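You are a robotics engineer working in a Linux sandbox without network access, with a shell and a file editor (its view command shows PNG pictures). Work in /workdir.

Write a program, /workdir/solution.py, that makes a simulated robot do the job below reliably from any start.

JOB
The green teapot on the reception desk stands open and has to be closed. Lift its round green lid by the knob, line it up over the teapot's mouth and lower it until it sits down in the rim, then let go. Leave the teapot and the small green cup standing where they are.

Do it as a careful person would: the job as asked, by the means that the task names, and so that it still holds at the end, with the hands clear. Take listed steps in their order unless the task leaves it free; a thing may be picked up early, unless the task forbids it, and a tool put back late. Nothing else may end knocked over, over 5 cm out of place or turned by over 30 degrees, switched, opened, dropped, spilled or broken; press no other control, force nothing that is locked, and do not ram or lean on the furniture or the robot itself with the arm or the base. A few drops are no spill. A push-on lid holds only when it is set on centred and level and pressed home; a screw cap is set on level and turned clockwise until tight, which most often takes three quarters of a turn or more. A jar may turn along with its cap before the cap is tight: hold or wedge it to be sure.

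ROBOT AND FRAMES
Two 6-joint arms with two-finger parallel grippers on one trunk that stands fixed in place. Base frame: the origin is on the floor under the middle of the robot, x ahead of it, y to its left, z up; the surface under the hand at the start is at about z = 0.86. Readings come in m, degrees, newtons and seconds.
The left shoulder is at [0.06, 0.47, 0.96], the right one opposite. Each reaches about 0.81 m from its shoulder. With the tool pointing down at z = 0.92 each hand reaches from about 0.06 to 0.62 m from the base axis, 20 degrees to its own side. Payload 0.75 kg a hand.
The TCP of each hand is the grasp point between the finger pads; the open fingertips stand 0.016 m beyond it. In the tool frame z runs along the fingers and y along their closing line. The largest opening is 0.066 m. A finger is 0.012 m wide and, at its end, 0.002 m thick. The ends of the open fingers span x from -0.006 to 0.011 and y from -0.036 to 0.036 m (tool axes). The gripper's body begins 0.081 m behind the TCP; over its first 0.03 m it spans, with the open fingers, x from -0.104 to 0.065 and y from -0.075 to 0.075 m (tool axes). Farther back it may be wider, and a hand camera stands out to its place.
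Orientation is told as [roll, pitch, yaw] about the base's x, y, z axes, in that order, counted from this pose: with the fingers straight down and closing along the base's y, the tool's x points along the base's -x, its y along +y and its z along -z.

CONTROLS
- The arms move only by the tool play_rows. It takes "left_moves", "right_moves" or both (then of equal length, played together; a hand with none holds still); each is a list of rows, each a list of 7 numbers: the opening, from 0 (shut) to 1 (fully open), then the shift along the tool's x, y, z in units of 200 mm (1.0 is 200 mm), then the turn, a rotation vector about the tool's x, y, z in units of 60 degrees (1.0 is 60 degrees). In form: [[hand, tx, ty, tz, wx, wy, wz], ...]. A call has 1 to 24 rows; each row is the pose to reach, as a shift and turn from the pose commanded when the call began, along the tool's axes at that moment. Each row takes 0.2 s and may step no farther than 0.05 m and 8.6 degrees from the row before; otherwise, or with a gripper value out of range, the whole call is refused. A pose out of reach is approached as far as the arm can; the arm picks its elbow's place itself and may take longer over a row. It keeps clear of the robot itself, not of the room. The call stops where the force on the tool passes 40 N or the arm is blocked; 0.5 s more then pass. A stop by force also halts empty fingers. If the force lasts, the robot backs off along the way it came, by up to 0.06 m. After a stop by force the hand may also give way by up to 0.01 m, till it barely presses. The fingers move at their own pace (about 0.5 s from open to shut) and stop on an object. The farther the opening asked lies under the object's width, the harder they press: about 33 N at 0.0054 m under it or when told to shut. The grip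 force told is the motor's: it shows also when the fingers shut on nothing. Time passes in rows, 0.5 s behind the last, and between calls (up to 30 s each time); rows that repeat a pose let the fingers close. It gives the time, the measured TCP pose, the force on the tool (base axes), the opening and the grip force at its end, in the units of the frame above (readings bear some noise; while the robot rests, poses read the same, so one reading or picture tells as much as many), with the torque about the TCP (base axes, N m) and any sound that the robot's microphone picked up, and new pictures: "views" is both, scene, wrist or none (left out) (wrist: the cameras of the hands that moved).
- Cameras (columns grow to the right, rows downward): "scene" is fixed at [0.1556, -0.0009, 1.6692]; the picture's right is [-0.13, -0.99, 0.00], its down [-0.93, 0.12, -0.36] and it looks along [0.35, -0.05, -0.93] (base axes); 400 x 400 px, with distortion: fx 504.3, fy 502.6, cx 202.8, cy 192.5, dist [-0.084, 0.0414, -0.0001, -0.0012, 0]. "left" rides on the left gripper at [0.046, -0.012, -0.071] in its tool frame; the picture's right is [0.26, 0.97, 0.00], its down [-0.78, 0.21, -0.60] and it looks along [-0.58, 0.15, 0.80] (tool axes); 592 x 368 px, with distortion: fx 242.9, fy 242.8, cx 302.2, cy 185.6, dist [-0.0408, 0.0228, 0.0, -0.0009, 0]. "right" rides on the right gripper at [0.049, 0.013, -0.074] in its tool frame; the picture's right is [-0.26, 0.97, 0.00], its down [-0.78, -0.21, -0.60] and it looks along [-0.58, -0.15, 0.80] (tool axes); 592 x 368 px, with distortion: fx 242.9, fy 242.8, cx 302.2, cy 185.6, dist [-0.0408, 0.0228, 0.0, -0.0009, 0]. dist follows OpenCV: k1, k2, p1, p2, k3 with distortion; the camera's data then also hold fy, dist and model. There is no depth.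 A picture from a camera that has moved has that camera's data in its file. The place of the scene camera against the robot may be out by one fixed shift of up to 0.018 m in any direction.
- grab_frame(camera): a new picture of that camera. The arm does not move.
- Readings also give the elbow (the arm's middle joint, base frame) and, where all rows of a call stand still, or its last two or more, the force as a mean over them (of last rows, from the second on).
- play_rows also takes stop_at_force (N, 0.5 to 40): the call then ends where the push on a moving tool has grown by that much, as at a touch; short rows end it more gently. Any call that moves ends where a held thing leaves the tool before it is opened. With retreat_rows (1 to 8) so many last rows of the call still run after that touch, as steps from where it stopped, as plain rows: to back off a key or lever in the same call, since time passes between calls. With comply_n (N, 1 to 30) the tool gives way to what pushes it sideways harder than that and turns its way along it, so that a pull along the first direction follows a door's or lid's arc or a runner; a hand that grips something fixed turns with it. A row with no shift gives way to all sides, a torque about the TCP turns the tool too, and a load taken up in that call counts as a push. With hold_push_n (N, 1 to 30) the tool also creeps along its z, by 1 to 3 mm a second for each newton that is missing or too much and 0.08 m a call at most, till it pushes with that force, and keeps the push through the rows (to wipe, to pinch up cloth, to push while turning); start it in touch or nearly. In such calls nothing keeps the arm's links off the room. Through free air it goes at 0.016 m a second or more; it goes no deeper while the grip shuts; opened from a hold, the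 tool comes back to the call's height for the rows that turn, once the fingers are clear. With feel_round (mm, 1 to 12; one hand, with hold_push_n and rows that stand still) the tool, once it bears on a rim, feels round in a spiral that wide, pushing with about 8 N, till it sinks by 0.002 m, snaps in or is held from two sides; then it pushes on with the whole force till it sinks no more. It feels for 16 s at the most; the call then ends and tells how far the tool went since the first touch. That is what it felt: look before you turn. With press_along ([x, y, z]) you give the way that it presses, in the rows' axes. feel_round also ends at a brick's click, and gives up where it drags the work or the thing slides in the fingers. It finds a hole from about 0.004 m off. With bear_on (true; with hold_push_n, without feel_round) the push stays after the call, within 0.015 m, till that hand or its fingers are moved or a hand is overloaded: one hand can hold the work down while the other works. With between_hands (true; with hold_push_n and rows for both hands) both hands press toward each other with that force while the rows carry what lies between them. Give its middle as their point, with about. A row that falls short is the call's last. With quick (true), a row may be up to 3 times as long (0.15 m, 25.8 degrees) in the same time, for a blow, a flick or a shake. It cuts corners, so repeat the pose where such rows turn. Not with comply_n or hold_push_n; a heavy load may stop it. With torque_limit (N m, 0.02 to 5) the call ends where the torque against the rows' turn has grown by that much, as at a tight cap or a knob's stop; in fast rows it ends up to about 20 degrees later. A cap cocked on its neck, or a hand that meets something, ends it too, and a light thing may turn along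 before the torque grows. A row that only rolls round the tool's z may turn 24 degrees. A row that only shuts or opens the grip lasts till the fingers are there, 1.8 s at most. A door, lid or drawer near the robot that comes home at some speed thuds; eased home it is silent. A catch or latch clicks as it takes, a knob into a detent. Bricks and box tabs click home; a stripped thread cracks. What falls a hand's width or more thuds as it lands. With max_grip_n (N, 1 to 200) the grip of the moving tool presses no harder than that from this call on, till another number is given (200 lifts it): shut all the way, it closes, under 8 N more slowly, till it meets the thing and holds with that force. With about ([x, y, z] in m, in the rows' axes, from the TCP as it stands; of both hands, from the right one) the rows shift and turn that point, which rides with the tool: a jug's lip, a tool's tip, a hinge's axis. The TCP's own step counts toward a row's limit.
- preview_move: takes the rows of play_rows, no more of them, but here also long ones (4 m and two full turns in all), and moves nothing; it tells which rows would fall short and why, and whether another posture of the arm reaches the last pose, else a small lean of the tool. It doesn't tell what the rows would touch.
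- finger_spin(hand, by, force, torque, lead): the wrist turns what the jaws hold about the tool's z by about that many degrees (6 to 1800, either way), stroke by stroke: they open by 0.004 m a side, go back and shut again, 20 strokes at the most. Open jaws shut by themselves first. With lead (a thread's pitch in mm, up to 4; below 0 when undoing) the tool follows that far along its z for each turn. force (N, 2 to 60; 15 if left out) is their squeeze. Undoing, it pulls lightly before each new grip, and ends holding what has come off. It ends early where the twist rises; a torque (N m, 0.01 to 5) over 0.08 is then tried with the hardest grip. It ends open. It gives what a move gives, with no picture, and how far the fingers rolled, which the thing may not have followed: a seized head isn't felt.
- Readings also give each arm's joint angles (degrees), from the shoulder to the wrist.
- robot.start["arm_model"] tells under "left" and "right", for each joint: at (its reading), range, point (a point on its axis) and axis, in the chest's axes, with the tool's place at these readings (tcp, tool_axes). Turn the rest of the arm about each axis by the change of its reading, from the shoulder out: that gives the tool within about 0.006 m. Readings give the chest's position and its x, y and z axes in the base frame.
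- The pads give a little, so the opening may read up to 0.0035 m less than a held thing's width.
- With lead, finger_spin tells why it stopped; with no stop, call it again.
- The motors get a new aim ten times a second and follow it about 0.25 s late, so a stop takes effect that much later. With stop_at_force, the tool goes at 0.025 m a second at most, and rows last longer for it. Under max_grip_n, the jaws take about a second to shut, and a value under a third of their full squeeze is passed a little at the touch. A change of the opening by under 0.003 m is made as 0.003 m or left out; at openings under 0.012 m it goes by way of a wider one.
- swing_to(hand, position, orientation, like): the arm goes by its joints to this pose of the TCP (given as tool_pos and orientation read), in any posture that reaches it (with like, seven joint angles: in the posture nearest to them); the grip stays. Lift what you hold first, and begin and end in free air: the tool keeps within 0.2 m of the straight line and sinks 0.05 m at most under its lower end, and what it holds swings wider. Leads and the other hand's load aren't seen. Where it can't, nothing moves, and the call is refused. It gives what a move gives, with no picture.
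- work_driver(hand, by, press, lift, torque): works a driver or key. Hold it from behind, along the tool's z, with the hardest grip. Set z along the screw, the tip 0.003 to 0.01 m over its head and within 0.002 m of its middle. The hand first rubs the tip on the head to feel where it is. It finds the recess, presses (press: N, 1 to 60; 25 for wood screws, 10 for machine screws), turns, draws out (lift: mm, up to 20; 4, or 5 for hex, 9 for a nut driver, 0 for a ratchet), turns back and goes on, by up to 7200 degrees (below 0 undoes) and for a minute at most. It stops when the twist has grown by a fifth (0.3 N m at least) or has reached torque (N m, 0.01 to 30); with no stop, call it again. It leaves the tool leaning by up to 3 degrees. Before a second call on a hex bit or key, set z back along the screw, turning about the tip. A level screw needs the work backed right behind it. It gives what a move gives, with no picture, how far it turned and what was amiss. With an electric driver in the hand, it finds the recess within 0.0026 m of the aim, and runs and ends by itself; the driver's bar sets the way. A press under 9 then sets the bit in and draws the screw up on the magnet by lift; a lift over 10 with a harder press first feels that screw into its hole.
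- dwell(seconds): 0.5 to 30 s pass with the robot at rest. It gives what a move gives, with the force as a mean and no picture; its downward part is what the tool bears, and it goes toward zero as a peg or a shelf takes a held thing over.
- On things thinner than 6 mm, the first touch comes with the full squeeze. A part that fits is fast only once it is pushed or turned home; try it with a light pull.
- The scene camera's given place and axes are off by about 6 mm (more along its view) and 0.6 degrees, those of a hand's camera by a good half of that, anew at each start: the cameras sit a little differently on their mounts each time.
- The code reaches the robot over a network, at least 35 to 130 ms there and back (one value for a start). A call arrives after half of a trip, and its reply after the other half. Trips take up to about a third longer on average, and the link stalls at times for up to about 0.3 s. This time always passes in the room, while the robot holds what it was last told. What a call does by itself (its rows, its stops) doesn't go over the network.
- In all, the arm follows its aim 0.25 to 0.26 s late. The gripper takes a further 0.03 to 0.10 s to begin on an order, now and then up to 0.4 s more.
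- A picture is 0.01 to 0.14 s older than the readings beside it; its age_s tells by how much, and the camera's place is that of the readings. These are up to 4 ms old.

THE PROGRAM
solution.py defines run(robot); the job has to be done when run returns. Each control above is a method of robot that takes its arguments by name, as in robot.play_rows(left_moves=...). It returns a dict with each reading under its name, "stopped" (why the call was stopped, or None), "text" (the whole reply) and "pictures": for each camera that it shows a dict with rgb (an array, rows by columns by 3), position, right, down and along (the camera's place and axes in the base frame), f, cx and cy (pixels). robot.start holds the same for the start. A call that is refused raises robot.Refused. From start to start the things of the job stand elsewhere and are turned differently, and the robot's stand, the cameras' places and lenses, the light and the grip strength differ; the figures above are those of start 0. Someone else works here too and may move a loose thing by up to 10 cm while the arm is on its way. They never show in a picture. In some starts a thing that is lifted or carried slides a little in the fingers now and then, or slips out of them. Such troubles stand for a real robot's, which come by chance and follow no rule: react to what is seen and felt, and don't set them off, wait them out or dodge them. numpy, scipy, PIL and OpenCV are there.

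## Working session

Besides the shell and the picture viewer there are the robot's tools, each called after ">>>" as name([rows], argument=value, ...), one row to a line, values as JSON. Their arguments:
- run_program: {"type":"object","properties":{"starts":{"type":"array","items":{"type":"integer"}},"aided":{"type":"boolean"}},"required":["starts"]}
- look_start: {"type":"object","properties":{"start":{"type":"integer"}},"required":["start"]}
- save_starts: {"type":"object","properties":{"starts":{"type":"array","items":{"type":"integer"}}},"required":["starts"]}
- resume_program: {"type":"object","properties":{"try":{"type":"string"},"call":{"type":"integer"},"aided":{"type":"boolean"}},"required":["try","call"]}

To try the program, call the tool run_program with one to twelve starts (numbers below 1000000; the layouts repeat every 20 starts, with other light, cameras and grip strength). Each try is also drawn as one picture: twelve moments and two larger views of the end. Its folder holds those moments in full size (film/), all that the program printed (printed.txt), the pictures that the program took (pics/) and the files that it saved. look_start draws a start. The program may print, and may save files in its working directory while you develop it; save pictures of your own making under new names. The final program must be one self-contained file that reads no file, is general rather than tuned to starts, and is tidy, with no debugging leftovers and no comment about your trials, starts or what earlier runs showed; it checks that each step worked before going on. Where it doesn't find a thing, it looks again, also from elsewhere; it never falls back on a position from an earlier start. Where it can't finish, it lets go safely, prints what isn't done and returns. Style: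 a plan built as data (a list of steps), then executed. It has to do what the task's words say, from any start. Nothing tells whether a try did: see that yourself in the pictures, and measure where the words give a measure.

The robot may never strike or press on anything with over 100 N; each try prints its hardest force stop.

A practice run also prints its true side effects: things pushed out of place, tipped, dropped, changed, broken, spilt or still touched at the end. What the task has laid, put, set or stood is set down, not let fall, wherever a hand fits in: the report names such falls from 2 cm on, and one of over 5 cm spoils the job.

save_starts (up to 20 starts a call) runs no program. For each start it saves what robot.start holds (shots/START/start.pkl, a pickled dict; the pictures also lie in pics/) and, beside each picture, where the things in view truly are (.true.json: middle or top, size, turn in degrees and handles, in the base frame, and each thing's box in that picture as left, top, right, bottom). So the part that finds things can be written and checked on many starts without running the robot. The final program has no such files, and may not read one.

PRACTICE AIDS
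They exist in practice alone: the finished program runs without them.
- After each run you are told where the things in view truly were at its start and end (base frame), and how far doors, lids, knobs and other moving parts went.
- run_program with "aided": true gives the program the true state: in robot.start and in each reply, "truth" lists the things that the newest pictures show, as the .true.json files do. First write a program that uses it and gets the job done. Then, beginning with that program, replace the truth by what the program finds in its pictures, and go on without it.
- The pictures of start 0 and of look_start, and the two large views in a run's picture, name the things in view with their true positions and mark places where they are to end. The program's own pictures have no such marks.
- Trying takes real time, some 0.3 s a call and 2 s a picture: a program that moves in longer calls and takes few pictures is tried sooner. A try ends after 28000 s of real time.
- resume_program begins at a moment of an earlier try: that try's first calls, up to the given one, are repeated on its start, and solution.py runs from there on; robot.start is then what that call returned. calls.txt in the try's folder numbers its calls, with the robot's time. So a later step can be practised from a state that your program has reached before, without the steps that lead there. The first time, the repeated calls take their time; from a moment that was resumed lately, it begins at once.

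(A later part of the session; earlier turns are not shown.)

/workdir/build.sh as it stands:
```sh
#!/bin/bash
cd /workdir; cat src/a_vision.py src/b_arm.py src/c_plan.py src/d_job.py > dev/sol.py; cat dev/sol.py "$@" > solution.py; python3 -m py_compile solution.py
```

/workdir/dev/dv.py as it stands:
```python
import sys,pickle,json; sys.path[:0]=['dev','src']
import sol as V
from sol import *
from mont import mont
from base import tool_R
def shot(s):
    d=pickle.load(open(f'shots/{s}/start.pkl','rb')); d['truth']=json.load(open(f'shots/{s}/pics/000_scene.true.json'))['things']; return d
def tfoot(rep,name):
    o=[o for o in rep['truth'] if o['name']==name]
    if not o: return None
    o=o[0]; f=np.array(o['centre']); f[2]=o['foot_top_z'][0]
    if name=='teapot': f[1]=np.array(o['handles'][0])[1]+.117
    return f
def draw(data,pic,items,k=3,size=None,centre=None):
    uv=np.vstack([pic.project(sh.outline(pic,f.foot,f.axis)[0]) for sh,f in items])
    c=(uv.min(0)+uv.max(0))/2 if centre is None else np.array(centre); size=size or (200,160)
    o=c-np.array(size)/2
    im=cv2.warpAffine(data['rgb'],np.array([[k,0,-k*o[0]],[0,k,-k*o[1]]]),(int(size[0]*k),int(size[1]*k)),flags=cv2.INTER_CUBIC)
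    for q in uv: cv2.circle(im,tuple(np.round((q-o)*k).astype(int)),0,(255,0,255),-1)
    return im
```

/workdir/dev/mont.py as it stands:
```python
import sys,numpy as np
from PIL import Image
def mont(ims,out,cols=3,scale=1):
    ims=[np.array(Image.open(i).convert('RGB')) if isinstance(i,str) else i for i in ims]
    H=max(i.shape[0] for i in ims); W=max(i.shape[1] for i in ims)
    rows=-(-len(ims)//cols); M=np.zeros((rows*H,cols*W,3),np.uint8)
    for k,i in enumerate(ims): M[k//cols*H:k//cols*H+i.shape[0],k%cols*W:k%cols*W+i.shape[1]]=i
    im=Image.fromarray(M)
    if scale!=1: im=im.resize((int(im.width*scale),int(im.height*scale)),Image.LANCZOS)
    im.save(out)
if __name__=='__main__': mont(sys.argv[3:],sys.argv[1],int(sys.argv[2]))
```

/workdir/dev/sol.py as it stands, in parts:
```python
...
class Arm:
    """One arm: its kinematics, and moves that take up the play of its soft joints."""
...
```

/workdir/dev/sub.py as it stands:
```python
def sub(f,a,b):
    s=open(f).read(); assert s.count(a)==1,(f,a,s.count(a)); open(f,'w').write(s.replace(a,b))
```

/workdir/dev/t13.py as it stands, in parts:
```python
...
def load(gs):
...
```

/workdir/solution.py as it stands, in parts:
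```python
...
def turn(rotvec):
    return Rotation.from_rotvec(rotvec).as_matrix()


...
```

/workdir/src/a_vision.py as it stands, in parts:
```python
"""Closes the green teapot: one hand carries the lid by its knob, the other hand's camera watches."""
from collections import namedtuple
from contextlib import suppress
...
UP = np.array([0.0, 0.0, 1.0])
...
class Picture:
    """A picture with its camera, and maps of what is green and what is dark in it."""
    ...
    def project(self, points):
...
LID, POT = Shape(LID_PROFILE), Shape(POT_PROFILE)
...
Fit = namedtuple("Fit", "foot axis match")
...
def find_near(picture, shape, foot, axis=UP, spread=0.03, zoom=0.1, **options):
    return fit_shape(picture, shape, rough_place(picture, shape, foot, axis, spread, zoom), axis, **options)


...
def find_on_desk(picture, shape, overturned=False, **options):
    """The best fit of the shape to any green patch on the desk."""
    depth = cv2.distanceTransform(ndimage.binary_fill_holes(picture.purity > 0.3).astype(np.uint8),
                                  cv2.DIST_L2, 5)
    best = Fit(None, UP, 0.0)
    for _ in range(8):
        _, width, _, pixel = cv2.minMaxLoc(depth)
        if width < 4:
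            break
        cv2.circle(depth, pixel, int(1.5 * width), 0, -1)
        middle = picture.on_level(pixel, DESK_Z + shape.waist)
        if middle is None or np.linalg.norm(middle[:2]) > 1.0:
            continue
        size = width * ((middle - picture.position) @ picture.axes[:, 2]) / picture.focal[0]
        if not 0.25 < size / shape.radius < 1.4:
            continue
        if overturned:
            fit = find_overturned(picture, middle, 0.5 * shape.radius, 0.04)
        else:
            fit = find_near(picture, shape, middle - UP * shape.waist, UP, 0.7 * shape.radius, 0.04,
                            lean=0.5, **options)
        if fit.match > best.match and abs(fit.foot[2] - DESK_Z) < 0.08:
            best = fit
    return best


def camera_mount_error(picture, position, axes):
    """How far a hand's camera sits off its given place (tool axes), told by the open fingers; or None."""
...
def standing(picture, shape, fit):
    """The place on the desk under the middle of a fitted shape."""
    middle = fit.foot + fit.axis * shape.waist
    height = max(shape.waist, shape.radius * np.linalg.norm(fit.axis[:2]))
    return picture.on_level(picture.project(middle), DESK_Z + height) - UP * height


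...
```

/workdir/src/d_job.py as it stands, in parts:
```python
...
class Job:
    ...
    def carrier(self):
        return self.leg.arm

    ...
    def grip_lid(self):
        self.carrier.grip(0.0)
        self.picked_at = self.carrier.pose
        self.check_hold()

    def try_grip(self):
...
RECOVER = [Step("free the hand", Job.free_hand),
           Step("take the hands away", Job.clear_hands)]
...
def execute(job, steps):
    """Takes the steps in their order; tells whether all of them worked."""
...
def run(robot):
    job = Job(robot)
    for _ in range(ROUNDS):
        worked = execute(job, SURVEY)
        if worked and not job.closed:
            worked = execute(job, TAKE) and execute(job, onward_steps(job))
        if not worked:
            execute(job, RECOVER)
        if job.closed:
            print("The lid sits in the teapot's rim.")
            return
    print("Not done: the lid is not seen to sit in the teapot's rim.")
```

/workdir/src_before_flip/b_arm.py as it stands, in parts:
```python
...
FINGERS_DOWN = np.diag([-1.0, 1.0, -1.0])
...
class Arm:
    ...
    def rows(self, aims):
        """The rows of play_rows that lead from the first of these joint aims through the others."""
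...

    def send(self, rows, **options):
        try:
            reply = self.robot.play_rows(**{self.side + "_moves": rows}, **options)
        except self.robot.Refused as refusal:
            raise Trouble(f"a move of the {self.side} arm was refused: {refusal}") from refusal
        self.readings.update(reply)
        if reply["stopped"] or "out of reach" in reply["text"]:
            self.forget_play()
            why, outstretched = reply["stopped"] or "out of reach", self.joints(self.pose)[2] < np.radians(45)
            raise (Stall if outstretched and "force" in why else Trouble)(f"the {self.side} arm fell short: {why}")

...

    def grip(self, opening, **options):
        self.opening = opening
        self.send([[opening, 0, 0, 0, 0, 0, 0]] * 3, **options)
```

```bash
cd /workdir; python3 dev/rep.py s runs/020_start44 | cut -c1-170 | sed -n '1,200p' | grep -v "find_pot\|find_lid see s"; python3 dev/rep.py s runs/020_start42 | grep ">>"; for r in runs/020_*; do python3 dev/rep.py s $r | grep check_clo | cut -c1-150; done
```

```text
== runs/020_start44
5 0 choose_wa see s | true[ -70. -200. -109.] tilt 0
      >> leg ('right', 'h-12 t61 r0', 'h27 t61 r0', 0.09, None, array([0., 0.]))
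8 0 look_at_l see r L0.82 | true[ -70. -200. -109.] tilt 0
      >> leg ('right', 'h-14 t61 r0', 'h26 t61 r0', 0.13, None, array([  3., -19.]))
10 0 reach_lid see r L0.81 | true[ -70. -200. -109.] tilt 0
12 0 reach_lid see r L0.69 | true[ -70. -200. -109.] tilt 0
14 0 reach_lid see r L0.73 | true[ -70. -200. -109.] tilt 0
17 0 try_grip see r L0.78 off[-0.7  0.2 -0.8] ax[-0.1 -0.4] | true[ -70. -199.  -96.] tilt 0
18 24 lift_lid mv r n9 [ 486.3 -153.9 1035. ] w0.0 F[-2. -4. -2.] stopped in row 8 (right hand): the held thing left the tool; the commanded pose is now the measured one
      >> trouble the right arm fell short: stopped in row 8 (right hand): the held thing left the tool; the commanded pose is now the measured one
25 0 choose_wa see s | true[ -68. -202. -109.] tilt 0
      >> leg ('right', 'h-14 t61 r0', 'h26 t61 r0', 0.12, None, array([  4., -18.]))
28 0 look_at_l see r L0.84 | true[ -68. -202. -109.] tilt 0
      >> leg ('right', 'h-14 t61 r0', 'h26 t61 r0', 0.14, None, array([  2., -18.]))
30 0 reach_lid see r L0.00 | true[ -49. -112. -109.] tilt 0
      >> trouble the lid is not where it was
37 0 choose_wa see s | true[ -49. -112. -109.] tilt 0
      >> leg ('right', 'h22 t41 r0', 'h50 t41 r0', 0.16, array([0.4, 0.1, 0.9]), array([  2., -18.]))
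40 0 look_at_l see r L0.93 | true[ -49. -112. -109.] tilt 0
      >> leg ('right', 'h22 t41 r0', 'h61 t41 r0', 0.17, array([0.4, 0.1, 0.9]), array([ -1., -14.]))
42 0 reach_lid see r L0.92 | true[ -49. -112. -109.] tilt 0
44 0 reach_lid see r L0.91 | true[ -49. -112. -109.] tilt 0
46 0 reach_lid see r L0.94 | true[ -49. -112. -109.] tilt 0
48 0 reach_lid see r L0.84 | true[ -49. -112. -109.] tilt 0
51 0 try_grip see r L0.95 off[ -0.3   0.6 -13.3] ax[ 0.9 -1.3] | true[ -50. -111. -109.] tilt 0
      >> trouble the lid hangs badly in the fingers
61 0 choose_wa see s | true[ -48. -110. -109.] tilt 0
      >> leg ('right', 'h22 t41 r0', 'h60 t41 r0', 0.15, array([0.4, 0.1, 0.9]), array([  3., -17.]))
64 0 look_at_l see r L0.82 | true[ -48. -110. -109.] tilt 0
      >> leg ('right', 'h22 t31 r0', 'h-6 t31 r360', 0.17, array([ 0.4, -0.1,  0.9]), array([ -1., -14.]))
66 0 reach_lid see r L0.97 | true[ -48. -110. -109.] tilt 0
68 0 reach_lid see r L0.98 | true[ -48. -110. -109.] tilt 0
70 0 reach_lid see r L0.95 | true[ -48. -110. -109.] tilt 0
73 0 try_grip see r L0.85 off[-0.5 -0.1  0.6] ax[ 1.3 -1.3] | true[ -49. -111.  -99.] tilt 0
76 0 check_kno see r L0.51 off[-1.2 -0.2  0.7] ax[-1.  -0.4] | true[ -66. -110.   40.] tilt 2
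93 0 choose_wa see s | true[-165. -194. -109.] tilt 0
      >> leg ('left', 'h-31 t61 r0', 'h-0 t61 r0', 0.17, None, array([  2., -15.]))
96 0 look_at_l see l L0.72 | true[-165. -194. -109.] tilt 0
      >> leg ('left', 'h-31 t61 r0', 'h1 t61 r0', 0.2, None, array([  6., -11.]))
98 0 reach_lid see l L0.75 | true[-165. -194. -109.] tilt 0
100 0 reach_lid see l L0.80 | true[-165. -194. -109.] tilt 0
102 0 reach_lid see l L0.60 | true[-165. -194. -109.] tilt 0
105 0 try_grip see l L0.71 off[-1.   0.6 -0.1] ax[-1.9 -1.2] | true[-165. -194.  -98.] tilt 0
107 0 check_kno see l L0.58 off[-1.   0.6 -0.1] ax[-0.3  0.1] | true[-165. -192.   44.] tilt 2
110 0 watch_mou see r P0.80 | true[ 4.  3. 37.] tilt 3
111 0 line_up see r P0.74 L0.64 off[ 3.5  2.6 36.7] ax[1.6 1.5] | true[ 4.  3. 37.] tilt 3
113 0 line_up see r P0.74 L0.64 off[-0.7 -0.7 38.1] ax[0.4 0.2] | true[ 0.  0. 38.] tilt 1
115 0 seat_lid see r P0.75 L0.67 off[-0.1 -0.5 34. ] ax[0.5 0.2] | true[ 0. -1. 35.] tilt 1
117 0 seat_lid see r P0.61 L0.68 off[ 1.   0.2 16.9] ax[0.4 0.2] | true[ 1.  0. 17.] tilt 1
119 0 seat_lid see r P0.58 D0.52 off[ 0.  -0.2 10.5] ax[0.2 1.5] | true[ 0. -1. 10.] tilt 1
121 0 seat_lid see r P0.58 D0.66 off[-2.3 -0.9  4.6] ax[0.6 2.4] | true[-1. -1.  4.] tilt 1
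123 0 seat_lid see r P0.58 D0.65 off[-2.8 -0.9  0.7] ax[1.2 2.6] | true[-2. -1.  0.] tilt 1
127 0 check_clo see r C0.70 D0.81 D0.81 D0.81 D0.81 off[-0.3 -2.5  0.7] ax[1.7 0.8] | true[-2. -2.  0.] tilt 0
131 0 check_clo see l C0.53 D0.52 D0.61 D0.52 D0.57 off[-1.6 -3.1  0.2] ax[ 1.8 -1.8] | true[-2. -2.  0.] tilt 0
      >> leg ('right', 'h-16 t61 r0', 'h32 t61 r0', 0.22, None, array([0., 0.]))
      >> leg ('right', 'h15 t26 r0', 'h1 t26 r0', 0.47, array([ 0.4, -0.1,  0.9]), array([13., 28.]))
      >> leg ('left', 'h-23 t61 r0', 'h1 t61 r0', 0.35, None, array([ 7., 20.]))
      >> leg ('left', 'h-35 t61 r0', 'h-2 t61 r0', 0.31, None, array([-6., -5.]))
47 0 check_clo see l C0.71 D0.76 D0.76 D0.76 D0.76 off[ 0.7  3.1 -0.4] ax[2.5 2.9] | true[-2.  0.  0.] tilt 0
51 0 check_clo see r C0.71 D0.72 D0.72 D0.73 D0.72 off[-2.9  3.   0. ] ax[-0.8  2.9] | true[-2.  0.  0.] tilt 0
54 0 check_clo see r C0.66 D0.87 D0.84 D0.84 D0.84 off[4.7 0.8 0.2] ax[6.1 2.5] | true[-1. -1.  0.] tilt 0
58 0 check_clo see l C0.61 D0.58 D0.57 D0.63 D0.65 off[-0.4 -2.9  0.9] ax[ 2.8 -3.5] | true[-1. -1.  0.] tilt 0
75 0 check_clo see r C0.72 D0.83 D0.82 D0.82 D0.82 off[-1.7  2.4  0.3] ax[-1.3  5.2] | true[1. 0. 0.] tilt 0
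79 0 check_clo see l C0.68 D0.85 D0.82 D0.82 D0.79 off[ 0.6  2.4 -0.2] ax[0.  1.8] | true[1. 0. 0.] tilt 0
127 0 check_clo see r C0.70 D0.81 D0.81 D0.81 D0.81 off[-0.3 -2.5  0.7] ax[1.7 0.8] | true[-2. -2.  0.] tilt 0
131 0 check_clo see l C0.53 D0.52 D0.61 D0.52 D0.57 off[-1.6 -3.1  0.2] ax[ 1.8 -1.8] | true[-2. -2.  0.] tilt 0
70 0 check_clo see r C0.69 D0.84 D0.85 D0.85 D0.84 off[-4.9  3.8 -0.4] ax[-3.4  4.7] | true[-1. -2.  0.] tilt 0
74 0 check_clo see l C0.62 D0.70 D0.63 D0.64 D0.66 off[-0.6 -4.5  0.1] ax[ 1.8 -3.6] | true[-1. -2.  0.] tilt 0
42 0 check_clo see r C0.68 D0.80 D0.81 D0.82 D0.81 off[-1.  -0.9  0.1] ax[-0.7  1.5] | true[-1. -2.  0.] tilt 0
46 0 check_clo see l C0.63 D0.63 D0.63 D0.62 D0.62 off[-0.1 -2.1  1.4] ax[ 3.8 -1.2] | true[-1. -2.  0.] tilt 0
56 0 check_clo see l C0.63 D0.66 D0.65 D0.65 D0.67 off[-1.  -0.8  0.5] ax[-0.5 -3.3] | true[-1.  0.  0.] tilt 0
60 0 check_clo see r C0.73 D0.41 D0.73 D0.73 D0.73 off[-2.5  2.5  0.7] ax[0.5 4.2] | true[-1.  0.  0.] tilt 0
46 0 check_clo see l C0.72 D0.62 D0.62 D0.62 D0.61 off[4.2 4.5 0.9] ax[5.2 1.5] | true[2. 0. 0.] tilt 0
50 0 check_clo see r C0.73 D0.79 D0.79 D0.81 D0.79 off[ 3.4 -4.6  0.2] ax[ 3.7 -2.6] | true[2. 0. 0.] tilt 0
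44 0 check_clo see l C0.67 D0.74 D0.74 D0.74 D0.70 off[-0.3  0.5  0.3] ax[ 0.1 -3.2] | true[1. 2. 0.] tilt 0
48 0 check_clo see r C0.67 D0.64 D0.65 D0.65 D0.68 off[-1.  -1.8  0.2] ax[ 0.5 -1.4] | true[1. 2. 0.] tilt 0
45 0 check_clo see r C0.72 D0.74 D0.72 D0.70 D0.73 off[ 5.  -2.3  0.4] ax[5.2 1.1] | true[1. 3. 0.] tilt 0
49 0 check_clo see l C0.62 D0.80 D0.82 D0.81 D0.80 off[ 1.2  5.5 -0.2] ax[1.  1.8] | true[1. 3. 0.] tilt 0
43 0 check_clo see r C0.63 D0.71 D0.72 D0.71 D0.70 off[-5.5  2.1 -0.1] ax[-4.9  3.2] | true[ 0. -2.  0.] tilt 0
46 0 check_clo see l C0.62 D0.74 D0.66 D0.67 D0.66 off[ 0.7 -2.9  0.2] ax[ 1.9 -1.6] | true[ 0. -2.  0.] tilt 0
64 0 check_clo see r C0.66 D0.73 D0.70 D0.67 D0.68 off[2.2 0.9 0.7] ax[3.1 4. ] | true[3. 2. 0.] tilt 0
67 0 check_clo see l C0.63 D0.70 D0.71 D0.72 D0.72 off[ 2.2 -0.8  0.9] ax[ 3.9 -4.4] | true[3. 2. 0.] tilt 0
```

```bash
cd /workdir; python3 - <<'E'
import sys; sys.path.insert(0,'dev')
from sub import sub
sub('src/d_job.py','''        self.carrier.grip(0.0)
        self.picked_at = self.carrier.pose
''','''        self.picked_at = self.carrier.pose
        self.carrier.grip(0.0)
''')
sub('src/d_job.py','''    print("Not done:''','''    execute(job, RECOVER)
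    print("Not done:''')
sub('src/b_arm.py','''    def send(self, rows, **options):
        try:
            reply = self.robot.play_rows(**{self.side + "_moves": rows}, **options)''','''    def send(self, rows):
        try:
            reply = self.robot.play_rows(**{self.side + "_moves": rows})''')
sub('src/b_arm.py','''    def grip(self, opening, **options):
        self.opening = opening
        self.send([[opening, 0, 0, 0, 0, 0, 0]] * 3, **options)''','''    def grip(self, opening):
        self.opening = opening
        self.send([[opening, 0, 0, 0, 0, 0, 0]] * 3)''')
E
bash build.sh; awk 'length>120{print FILENAME": "FNR": "length}' solution.py; python3 -m pyflakes solution.py 2>&1 | head; python3 - <<'E'
import ast,re,collections
s=open('/workdir/solution.py').read(); t=ast.parse(s)
names=set()
for n in ast.walk(t):
    if isinstance(n,(ast.FunctionDef,ast.ClassDef)): names.add(n.name)
    if isinstance(n,ast.Name) and isinstance(n.ctx,ast.Store): names.add(n.id)
    if isinstance(n,ast.Attribute) and isinstance(n.ctx,ast.Store): names.add(n.attr)
    if isinstance(n,ast.alias): names.add(n.asname or n.name)
c=collections.Counter(re.findall(r'\w+',s)); print([n for n in names if c[n]<2])
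for f in ast.walk(t):
    if isinstance(f,ast.FunctionDef):
        st={n.id for n in ast.walk(f) if isinstance(n,ast.Name) and isinstance(n.ctx,ast.Store)}|{a.arg for a in f.args.args}
        ld={n.id for n in ast.walk(f) if isinstance(n,ast.Name) and isinstance(n.ctx,ast.Load)}
        u=st-ld-{'_','self'}
        if u: print(f.name,u)
E
cat > dev/fuzz.py <<'E'
from dv import *
import glob,traceback,time,warnings
warnings.simplefilter('error')
rng=np.random.default_rng(int(sys.argv[1]))
logs=[pickle.load(open(f,'rb')) for f in sorted(glob.glob('runs/020_*/log.pkl'))[int(sys.argv[1])::4]]
class Fake:
    class Refused(Exception): pass
    def __init__(s,L,p):
        s.L=L; s.start=L[0][1]; s.r=dict(s.start); s.p=p; s.i={c:0 for c in('scene','left','right')}
        s.pics={c:[r['pictures'][c] for t,r in L[1:] if c in r.get('pictures',{})] for c in s.i}
    def grab_frame(s,camera):
        P=s.pics[camera]; d=dict(P[s.i[camera]%len(P)]); s.i[camera]+=1; u=rng.random()
        if u<s.p/3: d['rgb']=P[rng.integers(len(P))]['rgb']
        elif u<s.p/2: d['rgb']=np.full_like(d['rgb'],rng.choice([0,255]))
        elif u<s.p*.6: d['rgb']=np.zeros_like(d['rgb'])+np.uint8([20,120,20])
        elif u<s.p: d['rgb']=np.roll(d['rgb'],rng.integers(-150,150,2),(0,1))
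        return {'pictures':{camera:d}}
    def play_rows(s,**k):
        (n,rows),=k.items(); h=n[:-6]; assert len(rows)<=24; assert np.isfinite(rows).all()
        if rng.random()<s.p/10: raise s.Refused('x')
        R=Rotation.from_euler('xyz',s.r[h+'_orientation'],True).as_matrix()@FINGERS_DOWN; row=np.array(rows[-1])
        s.r[h+'_tool_pos']=s.r[h+'_tool_pos']+R@row[1:4]*.2
        s.r[h+'_orientation']=Rotation.from_matrix(R@turn(np.radians(row[4:]*60))@FINGERS_DOWN).as_euler('xyz',True)
        s.r[h+'_gripper_width']=max(row[0]*.066,.018)
        return dict(s.r,stopped='force' if rng.random()<s.p/5 else None,text='')
import io,contextlib,collections
C=collections.Counter(); t0=time.time()
while time.time()-t0<420:
    o=io.StringIO()
    try:
        with contextlib.redirect_stdout(o): run(Fake(logs[rng.integers(len(logs))],rng.choice([.03,.1,.3,.8])))
    except Exception: print(traceback.format_exc()[-700:])
    C.update(l[:60] for l in o.getvalue().splitlines())
for k,v in C.most_common(12): print(v,k)
E
(timeout 560 python3 dev/fuzz.py 0 > /tmp/f0.txt 2>&1 &) ; timeout 560 python3 dev/fuzz.py 1 > /tmp/f1.txt 2>&1; sleep 5; tail -n 50 /tmp/f0.txt /tmp/f1.txt
```

```text
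python3.13: No module named pyflakes
['run']
sight_lid {'places'}
==> /tmp/f0.txt <==
>  - Python int too large to convert to C long
>  - Python int too large to convert to C long


 ~~~^^^^^^^^^^^^^^^^^^^^^^^^^^^^^^^^^^^^^^^^^^^^^^^^^^^^^^^^^^^^^^^^
  File "/workdir/dev/sol.py", line 1208, in run
    worked = execute(job, SURVEY)
  File "/workdir/dev/sol.py", line 1198, in execute
    step.action(job)
    ~~~~~~~~~~~^^^^^
  File "/workdir/dev/sol.py", line 859, in find_lid
    fit = find_on_desk(picture, LID)
  File "/workdir/dev/sol.py", line 302, in find_on_desk
    cv2.circle(depth, pixel, int(1.5 * width), 0, -1)
    ~~~~~~~~~~^^^^^^^^^^^^^^^^^^^^^^^^^^^^^^^^^^^^^^^
cv2.error: OpenCV(4.12.0) :-1: error: (-5:Bad argument) in function 'circle'
> Overload resolution failed:
>  - Python int too large to convert to C long
>  - Python int too large to convert to C long


0, in run
    worked = execute(job, TAKE) and execute(job, onward_steps(job))
             ~~~~~~~^^^^^^^^^^^
  File "/workdir/dev/sol.py", line 1198, in execute
    step.action(job)
    ~~~~~~~~~~~^^^^^
  File "/workdir/dev/sol.py", line 896, in choose_way
    self.things, self.spots = map_desk(self.scene(), self.pot, self.lid.foot)
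                              ~~~~~~~~^^^^^^^^^^^^^^^^^^^^^^^^^^^^^^^^^^^^^^^
  File "/workdir/dev/sol.py", line 377, in map_desk
    tint = picture.rgb / np.median(picture.rgb[light >= np.percentile(light, 85)], axis=0)
           ~~~~~~~~~~~~^~~~~~~~~~~~~~~~~~~~~~~~~~~~~~~~~~~~~~~~~~~~~~~~~~~~~~~~~~~~~~~~~~~
RuntimeWarning: invalid value encountered in divide

 execute(job, SURVEY)
  File "/workdir/dev/sol.py", line 1198, in execute
    step.action(job)
    ~~~~~~~~~~~^^^^^
  File "/workdir/dev/sol.py", line 838, in find_pot
    fit = max(find_on_desk(picture, POT, open_mouth=True), find_on_desk(picture, CLOSED_POT), key=match_of)
              ~~~~~~~~~~~~^^^^^^^^^^^^^^^^^^^^^^^^^^^^^^^
  File "/workdir/dev/sol.py", line 302, in find_on_desk
    cv2.circle(depth, pixel, int(1.5 * width), 0, -1)
    ~~~~~~~~~~^^^^^^^^^^^^^^^^^^^^^^^^^^^^^^^^^^^^^^^
cv2.error: OpenCV(4.12.0) :-1: error: (-5:Bad argument) in function 'circle'
> Overload resolution failed:
>  - Python int too large to convert to C long
>  - Python int too large to convert to C long


==> /tmp/f1.txt <==
  File "/workdir/dev/sol.py", line 846, in side_views
    self.things, _ = map_desk(self.scene(), self.pot, place)
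                     ~~~~~~~~^^^^^^^^^^^^^^^^^^^^^^^^^^^^^^^
  File "/workdir/dev/sol.py", line 377, in map_desk
    tint = picture.rgb / np.median(picture.rgb[light >= np.percentile(light, 85)], axis=0)
           ~~~~~~~~~~~~^~~~~~~~~~~~~~~~~~~~~~~~~~~~~~~~~~~~~~~~~~~~~~~~~~~~~~~~~~~~~~~~~~~
RuntimeWarning: invalid value encountered in divide

 execute(job, SURVEY)
  File "/workdir/dev/sol.py", line 1198, in execute
    step.action(job)
    ~~~~~~~~~~~^^^^^
  File "/workdir/dev/sol.py", line 838, in find_pot
    fit = max(find_on_desk(picture, POT, open_mouth=True), find_on_desk(picture, CLOSED_POT), key=match_of)
              ~~~~~~~~~~~~^^^^^^^^^^^^^^^^^^^^^^^^^^^^^^^
  File "/workdir/dev/sol.py", line 302, in find_on_desk
    cv2.circle(depth, pixel, int(1.5 * width), 0, -1)
    ~~~~~~~~~~^^^^^^^^^^^^^^^^^^^^^^^^^^^^^^^^^^^^^^^
cv2.error: OpenCV(4.12.0) :-1: error: (-5:Bad argument) in function 'circle'
> Overload resolution failed:
>  - Python int too large to convert to C long
>  - Python int too large to convert to C long


r/dev/sol.py", line 865, in find_lid
    self.see_how_lid_lies()
    ~~~~~~~~~~~~~~~~~~~~~^^
  File "/workdir/dev/sol.py", line 875, in see_how_lid_lies
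    for picture in self.side_views(place):
                   ~~~~~~~~~~~~~~~^^^^^^^
  File "/workdir/dev/sol.py", line 846, in side_views
    self.things, _ = map_desk(self.scene(), self.pot, place)
                     ~~~~~~~~^^^^^^^^^^^^^^^^^^^^^^^^^^^^^^^
  File "/workdir/dev/sol.py", line 377, in map_desk
    tint = picture.rgb / np.median(picture.rgb[light >= np.percentile(light, 85)], axis=0)
           ~~~~~~~~~~~~^~~~~~~~~~~~~~~~~~~~~~~~~~~~~~~~~~~~~~~~~~~~~~~~~~~~~~~~~~~~~~~~~~~
RuntimeWarning: invalid value encountered in divide

85 Could not look at the lid from near: the lid is not where it
34 Could not bring the fingers to the lid: the lid is not where
13 Not done: the lid is not seen to sit in the teapot's rim.
10 Could not look at the lid from near: the left arm fell short
9 Could not find the lid: the left arm fell short: force.
9 Could not take the hands away: the left arm fell short: forc
9 Could not find the lid: a move of the left arm was refused: 
8 Could not find the lid: the right arm fell short: force.
7 Could not choose the arm and its way: there is no clear way 
5 Could not bring the fingers to the lid: the left arm fell sh
4 Could not clear the view: a move of the left arm was refused
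3 Could not take the hands away: the right arm fell short: for
```

```bash
cd /workdir; python3 - <<'E'
import sys; sys.path.insert(0,'dev')
from sub import sub
sub('src/a_vision.py','''        if width < 4:
''','''        if not 4 <= width < max(depth.shape):
''')
sub('src/a_vision.py','''np.median(picture.rgb[light >= np.percentile(light, 85)], axis=0)
''','''np.median(picture.rgb[light >= np.percentile(light, 85)], axis=0).clip(1)
''')
E
bash build.sh; grep -h -B0 "^[A-Za-z.]*\(Error\|Warning\|error\)" /tmp/f0.txt /tmp/f1.txt | sort | uniq -c
```

```text
     14 --
      1 ResourceWarning: unclosed file <_io.BufferedReader name='runs/020_start40/log.pkl'>
      1 ResourceWarning: unclosed file <_io.BufferedReader name='runs/020_start41/log.pkl'>
      1 ResourceWarning: unclosed file <_io.BufferedReader name='runs/020_start46/log.pkl'>
      1 ResourceWarning: unclosed file <_io.BufferedReader name='runs/020_start47/log.pkl'>
      1 ResourceWarning: unclosed file <_io.BufferedReader name='runs/020_start51/log.pkl'>
      1 ResourceWarning: unclosed file <_io.BufferedReader name='runs/020_start52/log.pkl'>
      9 RuntimeWarning: invalid value encountered in divide
```

>>> save_starts(starts=[5000,5001,5002,5003,5004,5005,5006,5007,5008,5009,5010,5011,5012,5013,5014,5015,5016,5017,5018,5019])

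```text
shots/5000: start.pkl, pics/000_scene.true.json, pics/000_right.true.json, pics/000_left.true.json
shots/5001: start.pkl, pics/000_scene.true.json, pics/000_right.true.json, pics/000_left.true.json
shots/5002: start.pkl, pics/000_scene.true.json, pics/000_right.true.json, pics/000_left.true.json
shots/5003: start.pkl, pics/000_scene.true.json, pics/000_right.true.json, pics/000_left.true.json
shots/5004: start.pkl, pics/000_scene.true.json, pics/000_right.true.json, pics/000_left.true.json
shots/5005: start.pkl, pics/000_scene.true.json, pics/000_right.true.json, pics/000_left.true.json
shots/5006: start.pkl, pics/000_scene.true.json, pics/000_right.true.json, pics/000_left.true.json
shots/5007: start.pkl, pics/000_scene.true.json, pics/000_right.true.json, pics/000_left.true.json
shots/5008: start.pkl, pics/000_scene.true.json, pics/000_right.true.json, pics/000_left.true.json
shots/5009: start.pkl, pics/000_scene.true.json, pics/000_right.true.json, pics/000_left.true.json
shots/5010: start.pkl, pics/000_scene.true.json, pics/000_right.true.json, pics/000_left.true.json
shots/5011: start.pkl, pics/000_scene.true.json, pics/000_right.true.json, pics/000_left.true.json
shots/5012: start.pkl, pics/000_scene.true.json, pics/000_right.true.json, pics/000_left.true.json
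shots/5013: start.pkl, pics/000_scene.true.json, pics/000_right.true.json, pics/000_left.true.json
shots/5014: start.pkl, pics/000_scene.true.json, pics/000_right.true.json, pics/000_left.true.json
shots/5015: start.pkl, pics/000_scene.true.json, pics/000_right.true.json, pics/000_left.true.json
shots/5016: start.pkl, pics/000_scene.true.json, pics/000_right.true.json, pics/000_left.true.json
shots/5017: start.pkl, pics/000_scene.true.json, pics/000_right.true.json, pics/000_left.true.json
shots/5018: start.pkl, pics/000_scene.true.json, pics/000_right.true.json, pics/000_left.true.json
shots/5019: start.pkl, pics/000_scene.true.json, pics/000_right.true.json, pics/000_left.true.json
```

>>> save_starts(starts=[6020,6021,6022,6023,6024,6025,6026,6027,6028,6029,6030,6031,6032,6033,6034,6035,6036,6037,6038,6039])

```text
shots/6020: start.pkl, pics/000_scene.true.json, pics/000_right.true.json, pics/000_left.true.json
shots/6021: start.pkl, pics/000_scene.true.json, pics/000_right.true.json, pics/000_left.true.json
shots/6022: start.pkl, pics/000_scene.true.json, pics/000_right.true.json, pics/000_left.true.json
shots/6023: start.pkl, pics/000_scene.true.json, pics/000_right.true.json, pics/000_left.true.json
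shots/6024: start.pkl, pics/000_scene.true.json, pics/000_right.true.json, pics/000_left.true.json
shots/6025: start.pkl, pics/000_scene.true.json, pics/000_right.true.json, pics/000_left.true.json
shots/6026: start.pkl, pics/000_scene.true.json, pics/000_right.true.json, pics/000_left.true.json
shots/6027: start.pkl, pics/000_scene.true.json, pics/000_right.true.json, pics/000_left.true.json
shots/6028: start.pkl, pics/000_scene.true.json, pics/000_right.true.json, pics/000_left.true.json
shots/6029: start.pkl, pics/000_scene.true.json, pics/000_right.true.json, pics/000_left.true.json
shots/6030: start.pkl, pics/000_scene.true.json, pics/000_right.true.json, pics/000_left.true.json
shots/6031: start.pkl, pics/000_scene.true.json, pics/000_right.true.json, pics/000_left.true.json
shots/6032: start.pkl, pics/000_scene.true.json, pics/000_right.true.json, pics/000_left.true.json
shots/6033: start.pkl, pics/000_scene.true.json, pics/000_right.true.json, pics/000_left.true.json
shots/6034: start.pkl, pics/000_scene.true.json, pics/000_right.true.json, pics/000_left.true.json
shots/6035: start.pkl, pics/000_scene.true.json, pics/000_right.true.json, pics/000_left.true.json
shots/6036: start.pkl, pics/000_scene.true.json, pics/000_right.true.json, pics/000_left.true.json
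shots/6037: start.pkl, pics/000_scene.true.json, pics/000_right.true.json, pics/000_left.true.json
shots/6038: start.pkl, pics/000_scene.true.json, pics/000_right.true.json, pics/000_left.true.json
shots/6039: start.pkl, pics/000_scene.true.json, pics/000_right.true.json, pics/000_left.true.json
```

```bash
cd /workdir; cat > dev/t30.py <<'E'
from dv import *
import os
np.set_printoptions(precision=1,suppress=True)
ims=[]
for s in sorted(int(x) for x in os.listdir('shots') if int(x)>=5000):
    d=shot(s); pic=Picture(d['pictures']['scene']); l=find_on_desk(pic,LID); p=find_on_desk(pic,POT,open_mouth=True)
    e=lambda sh,f,n: (standing(pic,sh,f)-tfoot(d,n))[:2]*1e3 if f.match>0 and tfoot(d,n) is not None else None
    row=[]
    for h in('left','right'):
        q=Picture(d['pictures'][h]); a=Arm(None,h,d); m=camera_mount_error(q,*a.pose)
        f=find_near(q,LID,tfoot(d,'teapot lid'),UP,.04,.16) if tfoot(d,'teapot lid') is not None else Fit(0,0,-1)
        b=q.rgb.max(2)>np.percentile(q.rgb.max(2),60)
        row.append('%s L%.2f bg%.2f'%('ok' if m is not None else 'NONE',f.match,np.median(q.purity[b]) if b.any() else 9))
    print(s,'L%.2f'%l.match,e(LID,l,'teapot lid'),'P%.2f'%p.match,e(POT,p,'teapot'),*row)
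E
python3 dev/t30.py
```

```text
5000 L1.00 [ 5.6 -3.1] P0.88 [ 6.1 -2.4] ok L0.36 bg-0.06 ok L0.87 bg-0.05
5001 L1.00 [-12.6   2.4] P0.89 [-10.6   3.2] ok L0.43 bg0.00 ok L0.94 bg-0.00
5002 L1.00 [21.5 -4.4] P0.91 [20.9 -1.6] ok L0.22 bg-0.03 ok L0.90 bg-0.03
5003 L1.00 [  3.8 -11.3] P0.83 [  4.8 -11.9] ok L0.20 bg-0.01 ok L0.94 bg-0.00
5004 L1.00 [ 3.3 -9.2] P0.93 [ 2.9 -9.4] ok L0.06 bg-0.04 ok L0.84 bg-0.01
5005 L1.00 [-7.8 -1.9] P0.87 [-9.4  2.6] ok L0.53 bg-0.01 ok L0.81 bg-0.04
5006 L1.00 [ 1.3 -3.7] P0.94 [ 2.5 -0.3] ok L0.72 bg-0.03 NONE L0.00 bg-0.13
5007 L1.00 [-0.1 -2.4] P0.78 [-2.2  1.1] ok L0.00 bg-0.01 ok L0.52 bg-0.00
5008 L1.00 [10.3 -0.2] P0.70 [8.9 2. ] ok L0.46 bg-0.02 ok L1.00 bg-0.01
5009 L1.00 [-8.  -0.6] P0.96 [-7.8 -0.8] ok L0.21 bg-0.00 ok L0.00 bg-0.13
5010 L1.00 [ 0.8 -6.4] P0.81 [ 2.9 -7. ] ok L0.00 bg-0.05 ok L0.71 bg-0.05
5011 L1.00 [-2.3 -8.2] P0.87 [-2.4 -7.6] ok L0.66 bg-0.05 ok L0.91 bg-0.03
5012 L1.00 [-17.4  13.3] P0.76 [-16.7  15.3] ok L0.42 bg-0.00 ok L0.80 bg0.02
5013 L1.00 [4.9 4.4] P0.76 [6.  4.4] ok L0.41 bg-0.01 ok L0.78 bg-0.06
5014 L1.00 [15.  -6.1] P0.92 [14.9 -3.8] ok L0.00 bg-0.02 ok L0.80 bg-0.04
5015 L1.00 [-18.3  -0.2] P0.89 [-16.2   3.3] ok L0.17 bg-0.03 ok L0.97 bg-0.00
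5016 L1.00 [9. 4.] P0.92 [10.1  4.9] ok L0.00 bg-0.05 ok L0.96 bg0.03
5017 L1.00 [-1.7  5.2] P0.92 [-2.2  5. ] ok L0.00 bg-0.00 ok L0.56 bg-0.01
5018 L1.00 [6.9 2.3] P0.89 [8.3 4.8] ok L0.00 bg-0.04 ok L0.92 bg-0.06
5019 L0.27 [-1.9 -3.9] P0.91 [ 1.9 -1.8] ok L0.00 bg0.00 ok L0.60 bg-0.02
6020 L1.00 [-14.9  -2.9] P0.87 [-14.   -3.8] ok L0.40 bg0.01 ok L0.61 bg-0.01
6021 L1.00 [ 8.3 -9.9] P0.85 [ 7.6 -8.7] ok L0.80 bg-0.00 ok L0.73 bg-0.00
6022 L1.00 [-6. -2.] P0.90 [-5.9  0.9] ok L0.24 bg-0.06 ok L0.87 bg-0.07
6023 L1.00 [-1.1 -5.5] P0.91 [-1.5 -5. ] ok L0.34 bg0.00 ok L0.89 bg-0.06
6024 L1.00 [-3.5 -8.2] P0.90 [-1.8 -4. ] ok L0.00 bg-0.04 ok L0.61 bg-0.08
6025 L1.00 [-9.7 -2.1] P0.88 [-6.1 -0.7] ok L0.00 bg-0.03 ok L0.00 bg-0.08
6026 L1.00 [ 5.  -0.4] P0.74 [7.8 3.1] ok L0.04 bg0.02 ok L0.51 bg-0.02
6027 L1.00 [-11.   -1.3] P0.86 [-10.4   3.6] ok L0.00 bg-0.04 ok L0.00 bg-0.08
6028 L1.00 [-3.3 -1.1] P0.92 [-2.6  1.1] ok L0.38 bg-0.03 ok L0.97 bg-0.02
6029 L1.00 [-8.1  7.7] P0.91 [-6.1  5. ] ok L0.37 bg-0.02 ok L0.84 bg-0.03
6030 L1.00 [ -8.3 -10.9] P0.89 [ -6.2 -10.1] ok L0.00 bg-0.07 ok L0.69 bg-0.05
6031 L1.00 [ 2.6 14.1] P0.88 [ 3.7 18.3] ok L0.63 bg0.02 NONE L0.90 bg-0.02
6032 L1.00 [3.7 4.8] P0.81 [3.  5.9] ok L0.78 bg-0.03 ok L0.81 bg-0.03
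6033 L1.00 [-5.3  5.5] P0.72 [-3.8  7.6] ok L0.93 bg-0.02 ok L0.88 bg-0.01
6034 L1.00 [ 9.4 -9.4] P0.89 [12.5 -8. ] ok L0.00 bg-0.00 ok L0.77 bg0.01
6035 L1.00 [ -2.1 -15.6] P0.80 [  0.2 -10. ] ok L0.42 bg0.02 ok L0.89 bg-0.08
6036 L1.00 [-2.1  8.8] P0.94 [ 1.  10.6] ok L0.00 bg-0.00 ok L0.00 bg-0.01
6037 L0.97 [9.3 0. ] P0.70 [12.1  0.7] ok L0.18 bg-0.05 ok L0.51 bg-0.06
6038 L1.00 [ 0.4 -6.1] P0.87 [ 5.5 -3.7] ok L0.00 bg-0.04 ok L0.77 bg-0.04
6039 L1.00 [-8.1  6.6] P0.88 [-7.8  5. ] ok L0.88 bg-0.02 ok L0.86 bg-0.00
```

```bash
cd /workdir; cat > dev/t31.py <<'E'
from dv import *
ims=[]
for s,h in[(5006,'right'),(5009,'right'),(6025,'right'),(6027,'right'),(6036,'right'),(6031,'right'),(5018,'left'),(6038,'left'),(5019,'scene')]:
    d=shot(s); im=d['pictures'][h]['rgb'].copy(); q=Picture(d['pictures'][h])
    cv2.circle(im,tuple(q.project(tfoot(d,'teapot lid')).astype(int)),6,(255,0,255),2); ims.append(cv2.resize(im,(400,250)))
cv2.imwrite('pics/z.png',np.vstack([np.hstack(ims[i:i+3]) for i in range(0,9,3)])[...,::-1])
E
python3 dev/t31.py
```

```text
(no output)
```

View /workdir/pics/z.png

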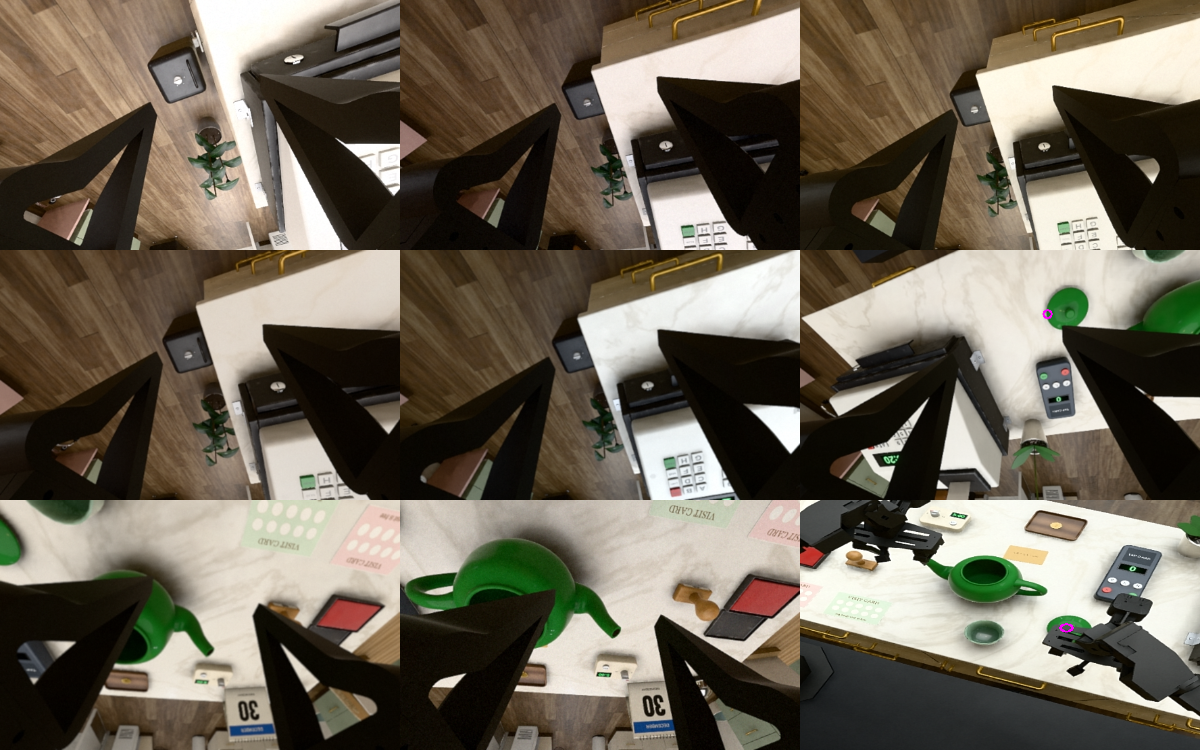

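```bash
cd /workdir; cat > dev/t32.py <<'E'
from dv import *
import os
np.set_printoptions(precision=2,suppress=True)
R=[]
for s in sorted(int(x) for x in os.listdir('shots')):
    d=shot(s); p=tfoot(d,'teapot')
    R.append((s,*d['right_tool_pos'],*d['left_tool_pos'],*p[:2],*d['right_orientation'],*d['left_orientation'],*d['pictures']['scene']['position']))
R=np.array(R); print(R.min(0)[1:]); print(R.max(0)[1:])
for r in R:
    if r[2]-r[8]<-.40 or r[3]<1.03 or r[6]<1.03: print(int(r[0]),'R-pot',r[1:3]-r[7:9],r[3],'L-pot',r[4:6]-r[7:9],r[6])
for s in(5006,5009,6031):
  for o in json.load(open(f'shots/{s}/pics/000_right.true.json'))['things']:
    if o['name'] in('till','cash register','till cash drawer'): print(s,o,tfoot(shot(s),'teapot'))
E
python3 dev/t32.py
```

```text
[ 0.26 -0.74  1.04  0.26  0.04  1.05  0.46  0.   -0.9   0.2  -0.1   0.2
  0.3  -0.2   0.14 -0.37  1.66]
[ 0.42 -0.03  1.16  0.41  0.31  1.15  0.56  0.2   1.5   2.    0.2   0.9
  0.7   0.1   0.73  0.32  2.07]
7 R-pot [-0.23 -0.82] 1.0918 L-pot [-0.25  0.06] 1.0542
17 R-pot [-0.19 -0.86] 1.0446 L-pot [-0.21  0.02] 1.0537
37 R-pot [-0.19 -0.86] 1.0443 L-pot [-0.25 -0.03] 1.0537
5006 R-pot [-0.14 -0.86] 1.0434 L-pot [-0.18  0.05] 1.0836
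5009 R-pot [-0.26 -0.79] 1.0427 L-pot [-0.23  0.08] 1.053
6025 R-pot [-0.26 -0.79] 1.0643 L-pot [-0.28  0.02] 1.0529
6027 R-pot [-0.23 -0.82] 1.0413 L-pot [-0.25  0.06] 1.0544
6036 R-pot [-0.26 -0.79] 1.0841 L-pot [-0.28  0.03] 1.0914
5006 {'name': 'till cash drawer', 'centre': [0.565, -0.42, 0.896], 'handles': [[0.396, -0.42, 0.916]], 'moves': 'slides', 'axis': [-1.0, 0.0, 0.0], 'now': 0.0, 'shut_open': [0.0, 0.3], 'box': [370, -10, 613, 122]} [0.51 0.2  0.86]
5009 {'name': 'till cash drawer', 'centre': [0.615, -0.57, 0.896], 'handles': [[0.446, -0.57, 0.916]], 'moves': 'slides', 'axis': [-1.0, 0.0, 0.0], 'now': 0.0, 'shut_open': [0.0, 0.3], 'box': [353, 190, 561, 252]} [0.56 0.05 0.86]
```

```bash
cd /workdir; python3 - <<'E'
import sys; sys.path.insert(0,'dev')
from sub import sub
sub('src/a_vision.py','''"""Closes the green teapot: one hand carries the lid by its knob, the other hand's camera watches."""
''','''"""Closes the green teapot.

The scene camera finds pot and lid. One hand takes the lid by its knob, led by its own camera, and
lowers it into the rim while the other hand's camera watches from the side. The plan, as lists of
steps, stands at the end of the file; after a step that did not work, the desk is surveyed anew.
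"""
''')
E
bash build.sh; grep -n "open(\|pickle\|truth\|imwrite" solution.py; md5sum solution.py; cp solution.py dev/final_v1.py
```

```text
9e0c9b82a5de50b7bf89f40a8d76e838  solution.py
```

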